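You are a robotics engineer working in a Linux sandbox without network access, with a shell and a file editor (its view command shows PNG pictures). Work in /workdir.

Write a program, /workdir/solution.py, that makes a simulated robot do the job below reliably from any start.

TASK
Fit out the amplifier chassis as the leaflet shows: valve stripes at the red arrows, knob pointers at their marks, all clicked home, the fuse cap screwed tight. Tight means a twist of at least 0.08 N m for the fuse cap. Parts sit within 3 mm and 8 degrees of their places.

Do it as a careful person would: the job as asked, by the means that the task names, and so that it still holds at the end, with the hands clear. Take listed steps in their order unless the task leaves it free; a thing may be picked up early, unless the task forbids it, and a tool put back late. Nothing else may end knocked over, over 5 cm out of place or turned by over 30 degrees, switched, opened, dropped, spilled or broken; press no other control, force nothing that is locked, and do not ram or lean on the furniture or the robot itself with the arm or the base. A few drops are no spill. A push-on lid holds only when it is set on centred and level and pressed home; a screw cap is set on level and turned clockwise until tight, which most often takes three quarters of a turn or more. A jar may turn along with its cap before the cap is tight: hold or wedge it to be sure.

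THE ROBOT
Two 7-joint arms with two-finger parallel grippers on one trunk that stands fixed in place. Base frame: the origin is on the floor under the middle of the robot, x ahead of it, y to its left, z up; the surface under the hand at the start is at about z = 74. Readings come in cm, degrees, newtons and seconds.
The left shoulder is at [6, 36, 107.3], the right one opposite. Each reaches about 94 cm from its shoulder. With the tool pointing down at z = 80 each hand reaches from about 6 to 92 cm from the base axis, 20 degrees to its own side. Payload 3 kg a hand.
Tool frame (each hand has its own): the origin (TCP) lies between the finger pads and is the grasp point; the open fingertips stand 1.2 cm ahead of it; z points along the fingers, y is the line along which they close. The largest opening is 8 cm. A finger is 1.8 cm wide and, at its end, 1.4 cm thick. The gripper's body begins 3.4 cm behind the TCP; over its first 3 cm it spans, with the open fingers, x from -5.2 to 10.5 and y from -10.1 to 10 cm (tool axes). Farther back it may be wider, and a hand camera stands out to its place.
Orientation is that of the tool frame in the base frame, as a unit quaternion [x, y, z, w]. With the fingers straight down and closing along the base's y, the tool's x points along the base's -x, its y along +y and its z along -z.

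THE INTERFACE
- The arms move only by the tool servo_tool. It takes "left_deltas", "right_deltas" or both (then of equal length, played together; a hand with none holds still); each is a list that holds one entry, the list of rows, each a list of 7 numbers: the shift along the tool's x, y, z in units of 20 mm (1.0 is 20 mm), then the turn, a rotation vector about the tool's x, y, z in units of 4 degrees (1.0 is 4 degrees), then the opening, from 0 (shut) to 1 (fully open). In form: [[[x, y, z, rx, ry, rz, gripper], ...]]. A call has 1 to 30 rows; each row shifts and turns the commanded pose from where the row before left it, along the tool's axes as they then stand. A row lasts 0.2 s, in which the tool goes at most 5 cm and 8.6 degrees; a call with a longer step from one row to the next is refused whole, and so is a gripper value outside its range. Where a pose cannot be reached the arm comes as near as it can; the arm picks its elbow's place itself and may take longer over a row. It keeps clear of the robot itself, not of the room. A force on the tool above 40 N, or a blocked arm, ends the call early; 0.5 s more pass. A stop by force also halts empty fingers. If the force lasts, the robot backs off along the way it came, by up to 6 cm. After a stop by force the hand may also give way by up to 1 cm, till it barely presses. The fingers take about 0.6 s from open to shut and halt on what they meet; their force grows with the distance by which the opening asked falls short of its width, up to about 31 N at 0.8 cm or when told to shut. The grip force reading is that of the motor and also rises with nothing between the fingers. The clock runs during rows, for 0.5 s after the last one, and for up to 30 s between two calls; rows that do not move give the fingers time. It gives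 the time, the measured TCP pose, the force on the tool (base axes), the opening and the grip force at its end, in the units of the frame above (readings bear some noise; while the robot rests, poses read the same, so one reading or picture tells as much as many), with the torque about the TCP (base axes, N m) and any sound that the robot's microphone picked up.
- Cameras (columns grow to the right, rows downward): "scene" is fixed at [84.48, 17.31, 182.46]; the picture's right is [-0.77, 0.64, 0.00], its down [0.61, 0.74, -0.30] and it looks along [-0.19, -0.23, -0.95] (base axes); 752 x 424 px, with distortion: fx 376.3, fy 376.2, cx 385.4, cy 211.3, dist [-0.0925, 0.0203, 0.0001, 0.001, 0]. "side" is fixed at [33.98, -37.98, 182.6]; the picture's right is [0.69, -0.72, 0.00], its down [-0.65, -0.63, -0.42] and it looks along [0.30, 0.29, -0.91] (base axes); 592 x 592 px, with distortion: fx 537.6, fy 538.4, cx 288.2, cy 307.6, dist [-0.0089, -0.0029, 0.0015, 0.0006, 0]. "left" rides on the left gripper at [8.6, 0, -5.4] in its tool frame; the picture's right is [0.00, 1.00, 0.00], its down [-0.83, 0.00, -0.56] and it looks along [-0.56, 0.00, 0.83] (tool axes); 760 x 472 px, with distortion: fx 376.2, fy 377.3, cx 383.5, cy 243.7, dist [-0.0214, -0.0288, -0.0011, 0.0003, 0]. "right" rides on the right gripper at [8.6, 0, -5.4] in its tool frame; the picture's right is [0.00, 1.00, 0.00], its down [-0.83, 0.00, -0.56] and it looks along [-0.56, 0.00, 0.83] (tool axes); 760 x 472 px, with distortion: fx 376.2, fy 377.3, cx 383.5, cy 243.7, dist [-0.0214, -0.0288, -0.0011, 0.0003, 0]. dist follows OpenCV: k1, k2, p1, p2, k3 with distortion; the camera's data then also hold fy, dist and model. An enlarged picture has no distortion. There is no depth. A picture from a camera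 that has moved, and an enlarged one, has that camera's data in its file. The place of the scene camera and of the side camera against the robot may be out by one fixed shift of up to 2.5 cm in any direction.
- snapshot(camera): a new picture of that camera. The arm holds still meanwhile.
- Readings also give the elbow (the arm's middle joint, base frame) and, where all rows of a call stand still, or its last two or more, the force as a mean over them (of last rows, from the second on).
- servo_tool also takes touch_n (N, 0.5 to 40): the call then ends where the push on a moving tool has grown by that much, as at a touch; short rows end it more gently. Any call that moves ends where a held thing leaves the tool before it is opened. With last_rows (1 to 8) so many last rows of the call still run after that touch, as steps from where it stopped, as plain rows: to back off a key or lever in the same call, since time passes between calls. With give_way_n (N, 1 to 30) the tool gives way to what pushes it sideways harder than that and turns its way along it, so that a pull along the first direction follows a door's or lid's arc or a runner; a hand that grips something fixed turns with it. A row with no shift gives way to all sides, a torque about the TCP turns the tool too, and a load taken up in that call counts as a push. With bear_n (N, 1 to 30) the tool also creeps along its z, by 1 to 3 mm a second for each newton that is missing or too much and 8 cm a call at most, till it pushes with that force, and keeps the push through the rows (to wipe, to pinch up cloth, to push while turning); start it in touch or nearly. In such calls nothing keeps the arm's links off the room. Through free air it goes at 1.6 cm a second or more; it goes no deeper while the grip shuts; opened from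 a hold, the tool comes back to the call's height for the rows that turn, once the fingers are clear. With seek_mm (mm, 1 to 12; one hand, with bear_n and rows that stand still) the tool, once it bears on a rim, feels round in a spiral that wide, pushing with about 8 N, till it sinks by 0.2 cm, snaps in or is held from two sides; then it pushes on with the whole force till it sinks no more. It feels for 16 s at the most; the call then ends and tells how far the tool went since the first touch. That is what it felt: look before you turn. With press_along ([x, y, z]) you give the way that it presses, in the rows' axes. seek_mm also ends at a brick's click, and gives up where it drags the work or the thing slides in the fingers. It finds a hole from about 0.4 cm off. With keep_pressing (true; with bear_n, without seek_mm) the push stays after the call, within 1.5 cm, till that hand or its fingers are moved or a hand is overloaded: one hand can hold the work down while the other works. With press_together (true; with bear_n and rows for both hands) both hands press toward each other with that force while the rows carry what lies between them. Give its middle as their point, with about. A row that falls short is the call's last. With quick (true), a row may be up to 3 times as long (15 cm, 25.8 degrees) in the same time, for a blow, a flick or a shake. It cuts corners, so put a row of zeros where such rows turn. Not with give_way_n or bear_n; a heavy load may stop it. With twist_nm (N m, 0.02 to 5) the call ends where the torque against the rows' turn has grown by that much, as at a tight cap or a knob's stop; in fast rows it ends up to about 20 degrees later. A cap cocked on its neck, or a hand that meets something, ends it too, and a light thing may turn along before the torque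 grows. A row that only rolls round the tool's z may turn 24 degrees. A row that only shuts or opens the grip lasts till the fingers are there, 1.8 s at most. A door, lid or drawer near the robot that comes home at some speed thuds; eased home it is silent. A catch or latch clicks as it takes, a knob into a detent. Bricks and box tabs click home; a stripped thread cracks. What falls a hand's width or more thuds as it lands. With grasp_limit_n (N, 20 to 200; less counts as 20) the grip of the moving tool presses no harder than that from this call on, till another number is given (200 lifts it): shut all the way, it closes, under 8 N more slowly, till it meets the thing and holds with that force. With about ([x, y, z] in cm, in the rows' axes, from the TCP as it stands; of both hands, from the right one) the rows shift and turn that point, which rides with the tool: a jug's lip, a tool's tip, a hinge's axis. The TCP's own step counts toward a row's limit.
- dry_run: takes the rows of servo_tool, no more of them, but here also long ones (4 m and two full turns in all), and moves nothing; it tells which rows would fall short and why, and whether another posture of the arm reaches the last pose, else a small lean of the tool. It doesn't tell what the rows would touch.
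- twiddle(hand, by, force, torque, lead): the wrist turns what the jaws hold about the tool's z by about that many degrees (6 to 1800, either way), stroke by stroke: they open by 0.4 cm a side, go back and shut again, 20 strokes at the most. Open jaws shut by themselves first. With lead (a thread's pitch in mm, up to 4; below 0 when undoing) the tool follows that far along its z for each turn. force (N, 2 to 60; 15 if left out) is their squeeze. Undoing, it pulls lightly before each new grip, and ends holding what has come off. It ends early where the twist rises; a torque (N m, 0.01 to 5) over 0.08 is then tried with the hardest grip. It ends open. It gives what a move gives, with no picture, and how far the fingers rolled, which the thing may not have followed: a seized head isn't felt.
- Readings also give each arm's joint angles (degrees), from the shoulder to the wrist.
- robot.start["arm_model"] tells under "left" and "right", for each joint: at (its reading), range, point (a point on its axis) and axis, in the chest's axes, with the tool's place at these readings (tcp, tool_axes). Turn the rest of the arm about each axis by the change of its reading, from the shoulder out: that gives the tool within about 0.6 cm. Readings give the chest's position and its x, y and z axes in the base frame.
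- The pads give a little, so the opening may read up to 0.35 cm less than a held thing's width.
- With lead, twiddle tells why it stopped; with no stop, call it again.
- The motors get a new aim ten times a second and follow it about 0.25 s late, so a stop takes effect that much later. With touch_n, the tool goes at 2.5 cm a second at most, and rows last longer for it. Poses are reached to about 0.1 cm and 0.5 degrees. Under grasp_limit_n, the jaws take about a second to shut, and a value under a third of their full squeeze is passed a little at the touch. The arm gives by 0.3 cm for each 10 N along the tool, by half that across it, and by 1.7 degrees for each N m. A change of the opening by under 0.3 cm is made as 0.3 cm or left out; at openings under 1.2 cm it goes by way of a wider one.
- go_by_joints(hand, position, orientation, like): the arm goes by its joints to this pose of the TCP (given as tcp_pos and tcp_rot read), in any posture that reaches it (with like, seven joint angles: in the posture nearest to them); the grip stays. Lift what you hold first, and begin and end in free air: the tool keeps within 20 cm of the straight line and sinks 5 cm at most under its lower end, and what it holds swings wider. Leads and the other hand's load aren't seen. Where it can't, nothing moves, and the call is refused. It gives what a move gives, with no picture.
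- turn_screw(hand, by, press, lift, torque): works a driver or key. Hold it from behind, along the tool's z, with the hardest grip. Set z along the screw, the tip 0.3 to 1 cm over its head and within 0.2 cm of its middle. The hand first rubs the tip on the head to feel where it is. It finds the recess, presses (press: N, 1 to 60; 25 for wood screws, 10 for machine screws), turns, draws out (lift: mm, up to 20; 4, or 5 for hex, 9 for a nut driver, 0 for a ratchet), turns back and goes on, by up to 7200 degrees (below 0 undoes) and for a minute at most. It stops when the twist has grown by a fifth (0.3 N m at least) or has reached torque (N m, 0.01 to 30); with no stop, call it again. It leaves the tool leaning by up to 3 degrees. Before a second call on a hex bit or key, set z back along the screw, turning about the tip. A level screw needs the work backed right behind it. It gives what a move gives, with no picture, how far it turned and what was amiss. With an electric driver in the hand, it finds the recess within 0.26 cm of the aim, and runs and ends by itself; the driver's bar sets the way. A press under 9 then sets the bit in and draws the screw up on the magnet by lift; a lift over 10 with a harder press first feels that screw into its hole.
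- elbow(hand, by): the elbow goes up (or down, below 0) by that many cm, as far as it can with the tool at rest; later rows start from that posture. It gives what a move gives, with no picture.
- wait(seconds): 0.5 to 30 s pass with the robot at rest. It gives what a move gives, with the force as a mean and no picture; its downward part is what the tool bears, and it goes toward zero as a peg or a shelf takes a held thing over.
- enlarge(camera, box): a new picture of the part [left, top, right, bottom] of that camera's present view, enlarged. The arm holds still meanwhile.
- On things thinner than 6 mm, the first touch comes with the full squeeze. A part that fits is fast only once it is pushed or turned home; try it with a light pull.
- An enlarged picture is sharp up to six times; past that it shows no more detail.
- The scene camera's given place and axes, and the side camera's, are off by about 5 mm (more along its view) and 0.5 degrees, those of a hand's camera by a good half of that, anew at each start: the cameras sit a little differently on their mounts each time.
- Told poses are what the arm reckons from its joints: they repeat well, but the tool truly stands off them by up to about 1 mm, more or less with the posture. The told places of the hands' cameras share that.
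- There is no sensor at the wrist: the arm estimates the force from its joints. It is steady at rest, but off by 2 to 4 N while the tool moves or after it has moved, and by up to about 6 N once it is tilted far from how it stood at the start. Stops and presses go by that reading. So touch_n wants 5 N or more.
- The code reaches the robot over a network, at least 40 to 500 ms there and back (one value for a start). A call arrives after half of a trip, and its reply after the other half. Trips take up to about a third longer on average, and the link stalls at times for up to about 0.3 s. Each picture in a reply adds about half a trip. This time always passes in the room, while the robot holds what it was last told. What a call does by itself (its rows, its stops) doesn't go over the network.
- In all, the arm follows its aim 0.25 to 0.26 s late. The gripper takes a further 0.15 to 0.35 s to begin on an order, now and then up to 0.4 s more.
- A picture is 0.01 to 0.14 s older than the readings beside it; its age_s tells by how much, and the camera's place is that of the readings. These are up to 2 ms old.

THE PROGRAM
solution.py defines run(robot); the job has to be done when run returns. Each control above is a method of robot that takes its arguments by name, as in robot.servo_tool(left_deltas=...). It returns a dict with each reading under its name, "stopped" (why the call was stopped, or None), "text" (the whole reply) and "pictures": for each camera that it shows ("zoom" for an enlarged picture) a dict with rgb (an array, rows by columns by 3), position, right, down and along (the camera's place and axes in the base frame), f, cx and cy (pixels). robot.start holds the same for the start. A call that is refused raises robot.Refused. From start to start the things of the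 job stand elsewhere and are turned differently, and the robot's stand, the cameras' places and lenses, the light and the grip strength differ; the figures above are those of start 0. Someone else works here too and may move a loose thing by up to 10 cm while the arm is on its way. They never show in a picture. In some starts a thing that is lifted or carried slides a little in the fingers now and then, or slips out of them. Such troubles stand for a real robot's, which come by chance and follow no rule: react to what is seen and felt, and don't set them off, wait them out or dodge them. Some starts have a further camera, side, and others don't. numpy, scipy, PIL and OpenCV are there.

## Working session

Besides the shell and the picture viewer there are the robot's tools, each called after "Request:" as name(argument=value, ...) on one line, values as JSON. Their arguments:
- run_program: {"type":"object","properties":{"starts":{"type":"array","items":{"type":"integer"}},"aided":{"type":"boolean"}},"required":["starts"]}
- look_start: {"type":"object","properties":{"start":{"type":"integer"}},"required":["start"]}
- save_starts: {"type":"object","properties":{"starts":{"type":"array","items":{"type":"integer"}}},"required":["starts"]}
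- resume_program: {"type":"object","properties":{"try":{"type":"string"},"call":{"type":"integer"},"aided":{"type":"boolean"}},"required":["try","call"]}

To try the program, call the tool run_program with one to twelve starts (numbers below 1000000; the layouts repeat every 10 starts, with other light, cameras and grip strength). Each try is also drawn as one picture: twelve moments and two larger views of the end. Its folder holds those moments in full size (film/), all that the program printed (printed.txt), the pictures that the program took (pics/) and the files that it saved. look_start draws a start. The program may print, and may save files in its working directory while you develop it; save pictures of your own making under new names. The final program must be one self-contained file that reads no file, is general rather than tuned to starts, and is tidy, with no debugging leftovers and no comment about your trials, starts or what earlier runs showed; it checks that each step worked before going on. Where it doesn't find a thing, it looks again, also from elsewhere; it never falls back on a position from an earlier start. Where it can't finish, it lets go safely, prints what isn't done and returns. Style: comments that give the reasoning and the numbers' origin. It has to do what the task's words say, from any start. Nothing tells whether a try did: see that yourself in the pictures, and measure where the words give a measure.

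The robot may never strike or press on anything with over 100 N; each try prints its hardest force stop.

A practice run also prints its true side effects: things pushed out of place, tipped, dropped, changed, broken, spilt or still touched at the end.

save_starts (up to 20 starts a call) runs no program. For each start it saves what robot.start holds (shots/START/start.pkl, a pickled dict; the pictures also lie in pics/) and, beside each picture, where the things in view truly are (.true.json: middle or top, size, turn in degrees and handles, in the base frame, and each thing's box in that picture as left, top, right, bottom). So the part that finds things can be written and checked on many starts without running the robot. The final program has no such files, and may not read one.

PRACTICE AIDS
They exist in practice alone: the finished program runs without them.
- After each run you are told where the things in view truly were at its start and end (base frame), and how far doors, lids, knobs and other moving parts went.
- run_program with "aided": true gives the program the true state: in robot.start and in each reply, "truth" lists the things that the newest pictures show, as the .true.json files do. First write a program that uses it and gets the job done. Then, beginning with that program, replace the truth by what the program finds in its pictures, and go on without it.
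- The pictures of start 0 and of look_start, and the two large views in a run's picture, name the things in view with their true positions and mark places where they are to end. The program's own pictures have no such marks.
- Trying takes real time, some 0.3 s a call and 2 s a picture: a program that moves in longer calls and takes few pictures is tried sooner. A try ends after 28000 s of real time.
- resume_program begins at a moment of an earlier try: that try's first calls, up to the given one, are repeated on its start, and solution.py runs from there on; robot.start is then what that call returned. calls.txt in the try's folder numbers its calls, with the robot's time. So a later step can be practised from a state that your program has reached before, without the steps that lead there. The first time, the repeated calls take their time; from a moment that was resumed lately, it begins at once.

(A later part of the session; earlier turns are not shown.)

```bash
cd /workdir; cat dev/io_.py dev/meas.py dev/mont.py; cat tools_show.py; python3 tools_show.py
```

```text
import cv2,json,numpy as np,glob
def load(f):
    j=json.load(open(f[:-4]+'.json'))
    for k in('position','right','down','along','dist'):
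        if k in j: j[k]=np.array(j[k],float)
    j['rgb']=cv2.imread(f)[:,:,::-1].copy(); return j
def proj(p,X):
    X=np.atleast_2d(np.array(X,float))-np.array(p['position'])
    Rm=np.array([p['right'],p['down'],p['along']]); c=X@Rm.T
    x=c[:,0]/c[:,2];y=c[:,1]/c[:,2]
    if 'dist' in p:
        k1,k2,p1,p2,k3=p['dist'];r2=x*x+y*y;g=1+k1*r2+k2*r2*r2+k3*r2**3
        x,y=x*g+2*p1*x*y+p2*(r2+2*x*x),y*g+p1*(r2+2*y*y)+2*p2*x*y
    return np.c_[p['f']*x+p['cx'],p.get('fy',p['f'])*y+p['cy']]
def rect(p,o,eu,ev,ur,vr,s,grid=1.0):
    us=np.arange(ur[0],ur[1],1/s);vs=np.arange(vr[0],vr[1],1/s)
    U,V=np.meshgrid(us,vs); X=np.array(o)+U.reshape(-1,1)*np.array(eu)+V.reshape(-1,1)*np.array(ev)
    uv=proj(p,X).astype(np.float32).reshape(*U.shape,2)
    im=cv2.remap(p['rgb'][:,:,::-1],uv[...,0],uv[...,1],cv2.INTER_CUBIC)
    if grid:
        o2=im.copy()
        for u in np.arange(np.ceil(ur[0]/grid)*grid,ur[1],grid):
            x=int(round((u-ur[0])*s)); cv2.line(o2,(x,0),(x,im.shape[0]),(0,255,0),1); cv2.putText(im,f'{u:g}',(x+1,10),0,0.35,(0,255,255),1)
        for v in np.arange(np.ceil(vr[0]/grid)*grid,vr[1],grid):
            y=int(round((v-vr[0])*s)); cv2.line(o2,(0,y),(im.shape[1],y),(0,255,0),1); cv2.putText(im,f'{v:g}',(1,y-1),0,0.35,(0,255,255),1)
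        im=cv2.addWeighted(im,0.8,o2,0.2,0)
    return im
import sys; sys.path.insert(0,'/workdir/dev')
from io_ import *
from scipy.optimize import least_squares
from scipy.spatial.transform import Rotation as Rot
def corr(p,m):
    q=dict(p); R0=np.array([p['right'],p['down'],p['along']])
    R=Rot.from_rotvec(m[3:6],degrees=True).as_matrix()@R0
    q['position']=p['position']+R0.T@m[:3]; q['right'],q['down'],q['along']=R; return q
def edges(p,uv,n,rng,sig=1.0):
    if 'F' not in p: p['F']=cv2.GaussianBlur(np.sqrt(p['rgb'].astype(np.float32)+4),(0,0),sig)
    t=np.arange(-rng-1,rng+1.01,0.5)
    P=(uv[:,None]+n[:,None]*t[None,:,None]).astype(np.float32)
    S=cv2.remap(p['F'],P[...,0],P[...,1],cv2.INTER_LINEAR,borderMode=cv2.BORDER_REPLICATE)
    G=np.linalg.norm(S[:,2:]-S[:,:-2],axis=2); t=t[1:-1]
    k=np.argmax((G*np.exp(-0.5*(t/rng)**2))[:,1:-1],1)+1; i=np.arange(len(k))
    a,b,c=G[i,k-1],G[i,k],G[i,k+1]
    off=t[k]+0.5*np.clip(0.5*(a-c)/np.minimum(a-2*b+c,-1e-6),-1,1)
    H,W=p['rgb'].shape[:2]
    ok=(uv[:,0]>2)&(uv[:,0]<W-3)&(uv[:,1]>2)&(uv[:,1]<H-3)&(b>=a)&(b>=c)&(b>0.15)
    return off,b*ok
def ring(x,y,z,r,n=32):
    a=np.arange(n)*2*np.pi/n
    return np.c_[x+r*np.cos(a),y+r*np.sin(a),np.full(n,z)],np.c_[-np.sin(a),np.cos(a),0*a]
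def seg(p,q,n=24):
    p,q=np.array(p,float),np.array(q,float);t=np.linspace(0.05,0.95,n)[:,None]
    return p+t*(q-p),np.tile((q-p)/np.linalg.norm(q-p),(n,1))
def fit(model,P,free,views,ranges,verbose=True):
    P=dict(P)
    for rng in ranges:
        obs=[]
        for v in views:
            X,T,q=model(P,v); uv=proj(q,X); t=proj(q,X+0.01*T)-uv; t/=np.linalg.norm(t,axis=1)[:,None]; n=np.c_[-t[:,1],t[:,0]]
            s=v['f']/np.linalg.norm(X.mean(0)-v['position'])
            off,w=edges(v,uv,n,max(1.5,rng*s)); ok=w>0
            obs.append((ok,(uv+off[:,None]*n)[ok],n[ok],s))
        def res(x):
            Q=dict(P);Q.update(zip(free,x)); o=[]
            for v,(ok,tg,n,s) in zip(views,obs):
                X,T,q=model(Q,v); o.append(((proj(q,X[ok])-tg)*n).sum(1)/s)
            o.append([1e-2*(Q[k]-P[k]) for k in free])
            return np.concatenate(o)
        r=least_squares(res,[P[k] for k in free],loss='cauchy',f_scale=max(rng/4,0.012),max_nfev=8); P.update(zip(free,r.x))
        if verbose: print(rng,'med',np.median(abs(r.fun)).round(4),len(r.fun))
    return P
def draw(model,P,v):
    X,T,q=model(P,v); im=v['rgb'][:,:,::-1].copy()
    for u in proj(q,X):
        if abs(u).max()<3000: cv2.circle(im,(int(u[0]*16),int(u[1]*16)),14,(0,255,0),-1,cv2.LINE_AA,4)
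    return im
#!/usr/bin/env python3
"""mont.py out cols scale files..."""
import sys,cv2,numpy as np,os
def mont(ims,cols,labels=None):
    h=max(i.shape[0] for i in ims);w=max(i.shape[1] for i in ims)
    rows=(len(ims)+cols-1)//cols
    out=np.zeros((rows*h,cols*w,3),np.uint8)
    for k,i in enumerate(ims):
        if i.ndim==2: i=cv2.cvtColor(i,cv2.COLOR_GRAY2BGR)
        y,x=k//cols*h,k%cols*w
        out[y:y+i.shape[0],x:x+i.shape[1]]=i
        if labels: cv2.putText(out,labels[k],(x+3,y+14),0,0.45,(0,255,255),1)
    return out
if __name__=='__main__':
    out,cols,sc=sys.argv[1],int(sys.argv[2]),float(sys.argv[3]); fs=sys.argv[4:]
    ims=[cv2.imread(f) for f in fs]
    if sc!=1: ims=[cv2.resize(i,None,fx=sc,fy=sc,interpolation=cv2.INTER_AREA) for i in ims]
    cv2.imwrite(out,mont(ims,cols,[os.path.basename(f)[:-4] for f in fs]))
import json,glob,sys
for s in range(20):
    th={}
    for f in sorted(glob.glob(f'shots/{s}/pics/*.true.json')):
        for t in json.load(open(f))['things']:
            th[(t['name'],tuple(t['centre']))]=t
    print('==',s)
    if s<11:
      for k,t in sorted(th.items()):
        print('  ',t['name'],t['centre'],t['size'],t['yaw'],t['tilt'],t['foot_top_z'],{a:b for a,b in t.items() if a not in('name','centre','size','yaw','tilt','foot_top_z','box')} or '')
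== 0
   amplifier chassis [66.5, -1.0, 80.1] [32.0, 20.0, 10.6] -90.0 0 [74.8, 85.4] 
   blue pointer knob [51.7, 22.4, 75.7] [2.3, 2.3, 1.8] 109.0 0 [74.8, 76.6] 
   filter capacitor [40.0, -26.4, 75.8] [3.5, 3.5, 5.8] 17.0 90 [73.3, 78.2] 
   filter capacitor [66.5, -24.5, 77.7] [3.5, 3.5, 5.8] -90.0 0 [74.8, 80.6] 
   glass fuse [66.0, -40.0, 76.4] [0.6, 0.6, 3.2] -90.0 0 [74.8, 78.0] 
   green pointer knob [53.7, 38.5, 75.7] [2.3, 2.3, 1.8] 49.0 0 [74.8, 76.6] 
   output valve [75.0, 29.0, 79.7] [3.2, 3.2, 9.3] -65.0 0 [75.1, 84.4] 
   output valve [79.9, 22.3, 76.3] [3.2, 3.2, 9.3] -140.0 92 [74.5, 78.2] 
   rectifier valve [75.0, 36.0, 78.9] [3.2, 3.2, 7.7] -55.0 0 [75.1, 82.8] 
   red pointer knob [53.6, -35.0, 75.7] [2.3, 2.3, 1.8] -40.0 0 [74.8, 76.6] 
   screening can [71.1, -24.2, 76.2] [2.8, 2.8, 6.5] 157.0 90 [74.6, 77.7] 
   screening can [76.5, -31.0, 78.0] [2.8, 2.8, 6.5] -90.0 0 [74.8, 81.3] 
   screening can [78.9, -23.8, 76.2] [2.8, 2.8, 6.5] 80.0 90 [74.5, 77.9] 
   small valve [66.0, 29.0, 78.1] [2.0, 2.0, 5.7] -90.0 0 [75.3, 81.0] 
   small valve [66.0, 36.0, 78.1] [2.0, 2.0, 5.7] -90.0 0 [75.3, 81.0] 
   small valve [70.2, 23.7, 75.8] [2.0, 2.0, 5.7] 166.0 90 [74.5, 77.2] 
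== 1
   amplifier chassis [66.5, -11.0, 80.1] [32.0, 20.0, 10.6] -90.0 0 [74.8, 85.4] 
   blue pointer knob [51.6, 12.9, 75.7] [2.3, 2.3, 1.8] 89.0 0 [74.8, 76.6] 
   filter capacitor [52.2, -33.2, 76.5] [3.5, 3.5, 5.8] 101.0 90 [74.4, 78.6] 
   filter capacitor [65.3, -37.2, 76.6] [3.5, 3.5, 5.8] 27.0 90 [74.5, 78.6] 
   glass fuse [66.0, -50.0, 76.4] [0.6, 0.6, 3.2] -90.0 0 [74.8, 78.0] 
   green pointer knob [50.7, 28.6, 75.7] [2.3, 2.3, 1.8] -120.0 0 [74.8, 76.6] 
   output valve [66.7, 13.8, 77.5] [3.2, 3.2, 9.3] 85.0 93 [75.1, 80.0] 
   output valve [75.0, 19.0, 79.7] [3.2, 3.2, 9.3] -65.0 0 [75.1, 84.4] 
   rectifier valve [75.0, 26.0, 78.9] [3.2, 3.2, 7.7] -55.0 0 [75.1, 82.8] 
   red pointer knob [47.0, -40.4, 74.9] [2.3, 2.3, 1.8] 179.0 0 [74.0, 75.8] 
   screening can [74.3, -39.2, 76.2] [2.8, 2.8, 6.5] -29.0 90 [74.2, 78.1] 
   screening can [76.5, -48.0, 78.0] [2.8, 2.8, 6.5] -90.0 0 [74.8, 81.3] 
   screening can [80.2, -33.0, 76.2] [2.8, 2.8, 6.5] 49.0 90 [74.2, 78.1] 
   small valve [62.8, 8.8, 76.8] [2.0, 2.0, 5.7] 30.0 118 [74.2, 79.3] 
   small valve [66.0, 19.0, 78.1] [2.0, 2.0, 5.7] -90.0 0 [75.3, 81.0] 
   small valve [66.0, 26.0, 78.1] [2.0, 2.0, 5.7] -90.0 0 [75.3, 81.0] 
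== 2
   amplifier chassis [71.5, -1.0, 80.1] [32.0, 20.0, 10.6] -90.0 0 [74.8, 85.4] 
   blue pointer knob [56.3, 19.8, 75.7] [2.3, 2.3, 1.8] 50.0 0 [74.8, 76.6] 
   filter capacitor [52.3, -21.1, 75.7] [3.5, 3.5, 5.8] 121.0 90 [74.0, 77.5] 
   filter capacitor [66.6, -21.2, 76.6] [3.5, 3.5, 5.8] 93.0 90 [74.6, 78.5] 
   glass fuse [71.0, -40.0, 76.4] [0.6, 0.6, 3.2] -90.0 0 [74.8, 78.0] 
   green pointer knob [60.7, 33.8, 75.7] [2.3, 2.3, 1.8] 27.0 0 [74.8, 76.6] 
   output valve [71.8, 21.6, 77.5] [3.2, 3.2, 9.3] 107.0 92 [75.4, 79.6] 
   output valve [80.0, 29.0, 79.7] [3.2, 3.2, 9.3] -65.0 0 [75.1, 84.4] 
   rectifier valve [80.0, 36.0, 78.9] [3.2, 3.2, 7.7] -55.0 0 [75.1, 82.8] 
   red pointer knob [53.3, -33.5, 75.1] [2.3, 2.3, 1.8] 96.0 90 [73.5, 76.7] 
   screening can [75.6, -28.9, 76.2] [2.8, 2.8, 6.5] 172.0 90 [74.4, 78.0] 
   screening can [81.5, -38.0, 78.0] [2.8, 2.8, 6.5] -90.0 0 [74.8, 81.3] 
   screening can [85.4, -28.3, 76.2] [2.8, 2.8, 6.5] 10.0 90 [74.5, 77.9] 
   small valve [62.7, 24.9, 75.8] [2.0, 2.0, 5.7] 131.0 90 [74.4, 77.2] 
   small valve [71.0, 29.0, 78.1] [2.0, 2.0, 5.7] -90.0 0 [75.3, 81.0] 
   small valve [71.0, 36.0, 78.1] [2.0, 2.0, 5.7] -90.0 0 [75.3, 81.0] 
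== 3
   amplifier chassis [76.5, -1.0, 80.1] [32.0, 20.0, 10.6] -90.0 0 [74.8, 85.4] 
   blue pointer knob [67.0, 22.0, 75.7] [2.3, 2.3, 1.8] -115.0 0 [74.8, 76.6] 
   filter capacitor [67.4, -24.1, 76.5] [3.5, 3.5, 5.8] -5.0 90 [74.8, 78.3] 
   filter capacitor [73.3, -23.5, 76.5] [3.5, 3.5, 5.8] 49.0 90 [74.8, 78.3] 
   glass fuse [76.0, -40.0, 76.4] [0.6, 0.6, 3.2] -90.0 0 [74.8, 78.0] 
   green pointer knob [65.3, 39.3, 75.7] [2.3, 2.3, 1.8] -107.0 0 [74.8, 76.6] 
   output valve [85.0, 29.0, 79.7] [3.2, 3.2, 9.3] -65.0 0 [75.1, 84.4] 
   output valve [89.8, 23.1, 76.3] [3.2, 3.2, 9.3] -87.0 92 [74.6, 78.1] 
   rectifier valve [85.0, 36.0, 78.9] [3.2, 3.2, 7.7] -55.0 0 [75.1, 82.8] 
   red pointer knob [68.9, -36.7, 75.7] [2.3, 2.3, 1.8] 161.0 0 [74.8, 76.6] 
   screening can [80.9, -26.2, 76.2] [2.8, 2.8, 6.5] -21.0 90 [74.8, 77.6] 
   screening can [86.5, -38.0, 78.0] [2.8, 2.8, 6.5] -90.0 0 [74.8, 81.3] 
   screening can [86.5, -31.0, 78.0] [2.8, 2.8, 6.5] -90.0 0 [74.8, 81.3] 
   small valve [76.0, 29.0, 78.1] [2.0, 2.0, 5.7] -90.0 0 [75.3, 81.0] 
   small valve [76.0, 36.0, 78.1] [2.0, 2.0, 5.7] -90.0 0 [75.3, 81.0] 
   small valve [80.2, 24.5, 75.8] [2.0, 2.0, 5.7] 89.0 90 [74.8, 76.8] 
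== 4
   amplifier chassis [76.5, -11.0, 80.1] [32.0, 20.0, 10.6] -90.0 0 [74.8, 85.4] 
   blue pointer knob [53.0, 13.7, 74.9] [2.3, 2.3, 1.8] 166.0 0 [74.0, 75.8] 
   filter capacitor [73.7, -35.6, 76.6] [3.5, 3.5, 5.8] 57.0 90 [74.6, 78.5] 
   filter capacitor [76.5, -42.0, 77.7] [3.5, 3.5, 5.8] -90.0 0 [74.8, 80.6] 
   glass fuse [76.0, -50.0, 76.4] [0.6, 0.6, 3.2] -90.0 0 [74.8, 78.0] 
   green pointer knob [59.5, 26.2, 75.3] [2.3, 2.3, 1.8] 151.0 27 [73.8, 76.8] 
   output valve [85.0, 12.0, 79.7] [3.2, 3.2, 9.3] -110.0 0 [75.1, 84.4] 
   output valve [85.0, 19.0, 79.7] [3.2, 3.2, 9.3] -65.0 0 [75.1, 84.4] 
   rectifier valve [85.0, 26.0, 78.9] [3.2, 3.2, 7.7] -55.0 0 [75.1, 82.8] 
   red pointer knob [61.1, -44.8, 75.7] [2.3, 2.3, 1.8] 143.0 0 [74.8, 76.6] 
   screening can [82.8, -37.3, 76.2] [2.8, 2.8, 6.5] -9.0 90 [74.3, 78.1] 
   screening can [86.5, -48.0, 78.0] [2.8, 2.8, 6.5] -90.0 0 [74.8, 81.3] 
   screening can [87.6, -36.7, 76.2] [2.8, 2.8, 6.5] -55.0 90 [74.3, 78.1] 
   small valve [76.0, 12.0, 78.1] [2.0, 2.0, 5.7] -90.0 0 [75.3, 81.0] 
   small valve [76.0, 19.0, 78.1] [2.0, 2.0, 5.7] -90.0 0 [75.3, 81.0] 
   small valve [76.0, 26.0, 78.1] [2.0, 2.0, 5.7] -90.0 0 [75.3, 81.0] 
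== 5
   amplifier chassis [71.5, 9.0, 80.1] [32.0, 20.0, 10.6] -90.0 0 [74.8, 85.4] 
   blue pointer knob [59.5, 31.9, 75.7] [2.3, 2.3, 1.8] 30.0 0 [74.8, 76.6] 
   filter capacitor [69.5, -42.7, 75.8] [3.5, 3.5, 5.8] 86.0 90 [73.4, 78.1] 
   filter capacitor [70.3, -15.0, 76.5] [3.5, 3.5, 5.8] 4.0 90 [74.8, 78.3] 
   glass fuse [71.0, -30.0, 76.4] [0.6, 0.6, 3.2] -90.0 0 [74.8, 78.0] 
   green pointer knob [56.9, 51.4, 75.7] [2.3, 2.3, 1.8] 76.0 0 [74.8, 76.6] 
   output valve [80.0, 39.0, 79.7] [3.2, 3.2, 9.3] -65.0 0 [75.1, 84.4] 
   output valve [85.0, 33.0, 76.3] [3.2, 3.2, 9.3] -91.0 92 [74.6, 78.1] 
   rectifier valve [80.0, 46.0, 78.9] [3.2, 3.2, 7.7] -55.0 0 [75.1, 82.8] 
   red pointer knob [63.0, -24.4, 75.7] [2.3, 2.3, 1.8] -154.0 0 [74.8, 76.6] 
   screening can [81.5, -28.0, 78.0] [2.8, 2.8, 6.5] -90.0 0 [74.8, 81.3] 
   screening can [81.5, -21.0, 78.0] [2.8, 2.8, 6.5] -90.0 0 [74.8, 81.3] 
   screening can [81.5, -14.0, 78.0] [2.8, 2.8, 6.5] -90.0 0 [74.8, 81.3] 
   small valve [70.5, 27.1, 75.8] [2.0, 2.0, 5.7] -158.0 90 [74.8, 76.8] 
   small valve [71.0, 39.0, 78.1] [2.0, 2.0, 5.7] -90.0 0 [75.3, 81.0] 
   small valve [71.0, 46.0, 78.1] [2.0, 2.0, 5.7] -90.0 0 [75.3, 81.0] 
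== 6
   amplifier chassis [71.5, -11.0, 80.1] [32.0, 20.0, 10.6] -90.0 0 [74.8, 85.4] 
   blue pointer knob [57.7, 9.6, 75.7] [2.3, 2.3, 1.8] -55.0 0 [74.8, 76.6] 
   filter capacitor [67.5, -32.4, 76.6] [3.5, 3.5, 5.8] 86.0 90 [74.4, 78.7] 
   filter capacitor [69.0, -39.1, 76.6] [3.5, 3.5, 5.8] 174.0 90 [74.2, 78.9] 
   glass fuse [71.0, -50.0, 76.4] [0.6, 0.6, 3.2] -90.0 0 [74.8, 78.0] 
   green pointer knob [58.4, 23.7, 75.7] [2.3, 2.3, 1.8] -120.0 0 [74.8, 76.6] 
   output valve [75.2, 12.4, 76.3] [3.2, 3.2, 9.3] -174.0 92 [74.3, 78.4] 
   output valve [80.0, 19.0, 79.7] [3.2, 3.2, 9.3] -65.0 0 [75.1, 84.4] 
   rectifier valve [80.0, 26.0, 78.9] [3.2, 3.2, 7.7] -55.0 0 [75.1, 82.8] 
   red pointer knob [64.7, -42.4, 75.7] [2.3, 2.3, 1.8] 127.0 0 [74.8, 76.6] 
   screening can [76.2, -38.7, 76.2] [2.8, 2.8, 6.5] 100.0 90 [74.6, 77.8] 
   screening can [81.5, -48.0, 78.0] [2.8, 2.8, 6.5] -90.0 0 [74.8, 81.3] 
   screening can [83.0, -38.4, 76.2] [2.8, 2.8, 6.5] -9.0 90 [74.3, 78.1] 
   small valve [71.0, 12.0, 78.1] [2.0, 2.0, 5.7] -90.0 0 [75.3, 81.0] 
   small valve [71.0, 19.0, 78.1] [2.0, 2.0, 5.7] -90.0 0 [75.3, 81.0] 
   small valve [71.0, 26.0, 78.1] [2.0, 2.0, 5.7] -90.0 0 [75.3, 81.0] 
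== 7
   amplifier chassis [71.5, -11.0, 80.1] [32.0, 20.0, 10.6] -90.0 0 [74.8, 85.4] 
   blue pointer knob [59.6, 14.6, 75.7] [2.3, 2.3, 1.8] -13.0 0 [74.8, 76.6] 
   filter capacitor [53.3, -36.4, 76.2] [3.5, 3.5, 5.8] -136.0 100 [73.6, 78.7] 
   filter capacitor [69.9, -44.4, 76.6] [3.5, 3.5, 5.8] 90.0 90 [74.4, 78.8] 
   glass fuse [71.0, -50.0, 76.4] [0.6, 0.6, 3.2] -90.0 0 [74.8, 78.0] 
   green pointer knob [60.0, 28.2, 75.7] [2.3, 2.3, 1.8] -174.0 0 [74.8, 76.6] 
   output valve [80.0, 12.0, 79.7] [3.2, 3.2, 9.3] -110.0 0 [75.1, 84.4] 
   output valve [80.0, 19.0, 79.7] [3.2, 3.2, 9.3] -65.0 0 [75.1, 84.4] 
   rectifier valve [80.0, 26.0, 78.9] [3.2, 3.2, 7.7] -55.0 0 [75.1, 82.8] 
   red pointer knob [61.6, -43.8, 75.7] [2.3, 2.3, 1.8] 175.0 0 [74.8, 76.6] 
   screening can [76.0, -35.3, 76.2] [2.8, 2.8, 6.5] 30.0 90 [74.3, 78.0] 
   screening can [81.5, -41.0, 78.0] [2.8, 2.8, 6.5] -90.0 0 [74.8, 81.3] 
   screening can [81.5, -34.0, 78.0] [2.8, 2.8, 6.5] -90.0 0 [74.8, 81.3] 
   small valve [71.0, 12.0, 78.1] [2.0, 2.0, 5.7] -90.0 0 [75.3, 81.0] 
   small valve [71.0, 19.0, 78.1] [2.0, 2.0, 5.7] -90.0 0 [75.3, 81.0] 
   small valve [71.0, 26.0, 78.1] [2.0, 2.0, 5.7] -90.0 0 [75.3, 81.0] 
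== 8
   amplifier chassis [71.5, -6.0, 80.1] [32.0, 20.0, 10.6] -90.0 0 [74.8, 85.4] 
   blue pointer knob [60.3, 15.7, 75.7] [2.3, 2.3, 1.8] 28.0 0 [74.8, 76.6] 
   filter capacitor [65.6, -30.3, 76.6] [3.5, 3.5, 5.8] 12.0 90 [74.5, 78.6] 
   filter capacitor [71.8, -25.6, 76.6] [3.5, 3.5, 5.8] 3.0 90 [74.2, 78.9] 
   glass fuse [71.0, -45.0, 76.4] [0.6, 0.6, 3.2] -90.0 0 [74.8, 78.0] 
   green pointer knob [51.1, 31.8, 74.9] [2.3, 2.3, 1.8] -2.0 0 [74.0, 75.8] 
   output valve [80.0, 17.0, 79.7] [3.2, 3.2, 9.3] -110.0 0 [75.1, 84.4] 
   output valve [80.0, 24.0, 79.7] [3.2, 3.2, 9.3] -65.0 0 [75.1, 84.4] 
   rectifier valve [80.0, 31.0, 78.9] [3.2, 3.2, 7.7] -55.0 0 [75.1, 82.8] 
   red pointer knob [64.3, -40.1, 75.7] [2.3, 2.3, 1.8] 166.0 0 [74.8, 76.6] 
   screening can [76.9, -31.5, 76.2] [2.8, 2.8, 6.5] 39.0 90 [74.5, 77.8] 
   screening can [81.5, -43.0, 78.0] [2.8, 2.8, 6.5] -90.0 0 [74.8, 81.3] 
   screening can [83.1, -29.0, 76.2] [2.8, 2.8, 6.5] -179.0 90 [74.5, 77.8] 
   small valve [71.0, 24.0, 78.1] [2.0, 2.0, 5.7] -90.0 0 [75.3, 81.0] 
   small valve [71.0, 31.0, 78.1] [2.0, 2.0, 5.7] -90.0 0 [75.3, 81.0] 
   small valve [71.2, 11.7, 75.8] [2.0, 2.0, 5.7] -107.0 90 [74.6, 77.0] 
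== 9
   amplifier chassis [71.5, -11.0, 80.1] [32.0, 20.0, 10.6] -90.0 0 [74.8, 85.4] 
   blue pointer knob [53.6, 12.2, 74.9] [2.3, 2.3, 1.8] -83.0 0 [74.0, 75.8] 
   filter capacitor [44.6, -33.3, 75.8] [3.5, 3.5, 5.8] -23.0 90 [73.5, 78.0] 
   filter capacitor [71.0, -45.8, 76.5] [3.5, 3.5, 5.8] 18.0 90 [74.8, 78.3] 
   glass fuse [71.0, -50.0, 76.4] [0.6, 0.6, 3.2] -90.0 0 [74.8, 78.0] 
   green pointer knob [59.0, 27.1, 75.7] [2.3, 2.3, 1.8] 36.0 0 [74.8, 76.6] 
   output valve [80.0, 12.0, 79.7] [3.2, 3.2, 9.3] -110.0 0 [75.1, 84.4] 
   output valve [80.0, 19.0, 79.7] [3.2, 3.2, 9.3] -65.0 0 [75.1, 84.4] 
   rectifier valve [80.0, 26.0, 78.9] [3.2, 3.2, 7.7] -55.0 0 [75.1, 82.8] 
   red pointer knob [61.2, -44.6, 75.7] [2.3, 2.3, 1.8] -114.0 0 [74.8, 76.6] 
   screening can [76.7, -38.3, 76.2] [2.8, 2.8, 6.5] 93.0 90 [74.8, 77.6] 
   screening can [81.5, -48.0, 78.0] [2.8, 2.8, 6.5] -90.0 0 [74.8, 81.3] 
   screening can [81.5, -34.0, 78.0] [2.8, 2.8, 6.5] -90.0 0 [74.8, 81.3] 
   small valve [71.0, 19.0, 78.1] [2.0, 2.0, 5.7] -90.0 0 [75.3, 81.0] 
   small valve [71.0, 26.0, 78.1] [2.0, 2.0, 5.7] -90.0 0 [75.3, 81.0] 
   small valve [75.3, 12.1, 75.8] [2.0, 2.0, 5.7] 99.0 90 [74.8, 76.8] 
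== 10
   amplifier chassis [66.5, -1.0, 80.1] [32.0, 20.0, 10.6] -90.0 0 [74.8, 85.4] 
   blue pointer knob [51.7, 22.4, 75.7] [2.3, 2.3, 1.8] 109.0 0 [74.8, 76.6] 
   filter capacitor [40.0, -26.4, 75.8] [3.5, 3.5, 5.8] 17.0 90 [73.3, 78.2] 
   filter capacitor [66.5, -24.5, 77.7] [3.5, 3.5, 5.8] -90.0 0 [74.8, 80.6] 
   glass fuse [66.0, -40.0, 76.4] [0.6, 0.6, 3.2] -90.0 0 [74.8, 78.0] 
   green pointer knob [53.7, 38.5, 75.7] [2.3, 2.3, 1.8] 49.0 0 [74.8, 76.6] 
   output valve [75.0, 29.0, 79.7] [3.2, 3.2, 9.3] -65.0 0 [75.1, 84.4] 
   output valve [79.9, 22.2, 76.3] [3.2, 3.2, 9.3] -140.0 92 [74.5, 78.2] 
   rectifier valve [75.0, 36.0, 78.9] [3.2, 3.2, 7.7] -55.0 0 [75.1, 82.8] 
   red pointer knob [53.6, -35.0, 75.7] [2.3, 2.3, 1.8] -40.0 0 [74.8, 76.6] 
   screening can [71.1, -24.3, 76.2] [2.8, 2.8, 6.5] 157.0 90 [74.6, 77.7] 
   screening can [76.5, -31.0, 78.0] [2.8, 2.8, 6.5] -90.0 0 [74.8, 81.3] 
   screening can [78.9, -23.8, 76.2] [2.8, 2.8, 6.5] 80.0 90 [74.5, 77.9] 
   small valve [66.0, 29.0, 78.1] [2.0, 2.0, 5.7] -90.0 0 [75.3, 81.0] 
   small valve [66.0, 36.0, 78.1] [2.0, 2.0, 5.7] -90.0 0 [75.3, 81.0] 
   small valve [70.2, 23.6, 75.8] [2.0, 2.0, 5.7] 166.0 90 [74.5, 77.2] 
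== 11
== 12
== 13
== 14
== 15
== 16
== 17
== 18
== 19
```

View /workdir/start0/pics/000_scene.png

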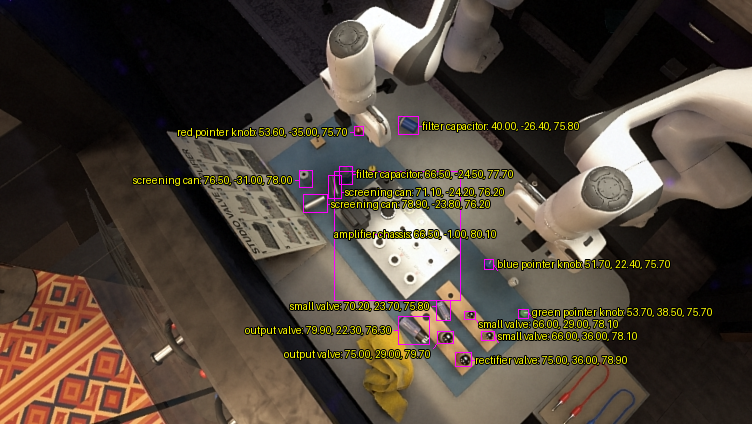

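```bash
cd /workdir; ls runs; F=($(ls runs/006_start2/pics/*zoom.png | sort)); python3 dev/mont.py pics/a.png 3 0.62 ${F[@]:15:15}; python3 dev/mont.py pics/b.png 3 0.62 ${F[@]:33:15}; python3 dev/mont.py pics/c.png 3 0.62 ${F[@]:0:9}
```

```text
002_start2
003_start2
004_start2
005_start2
006_start2
007_start7
008_start0
```

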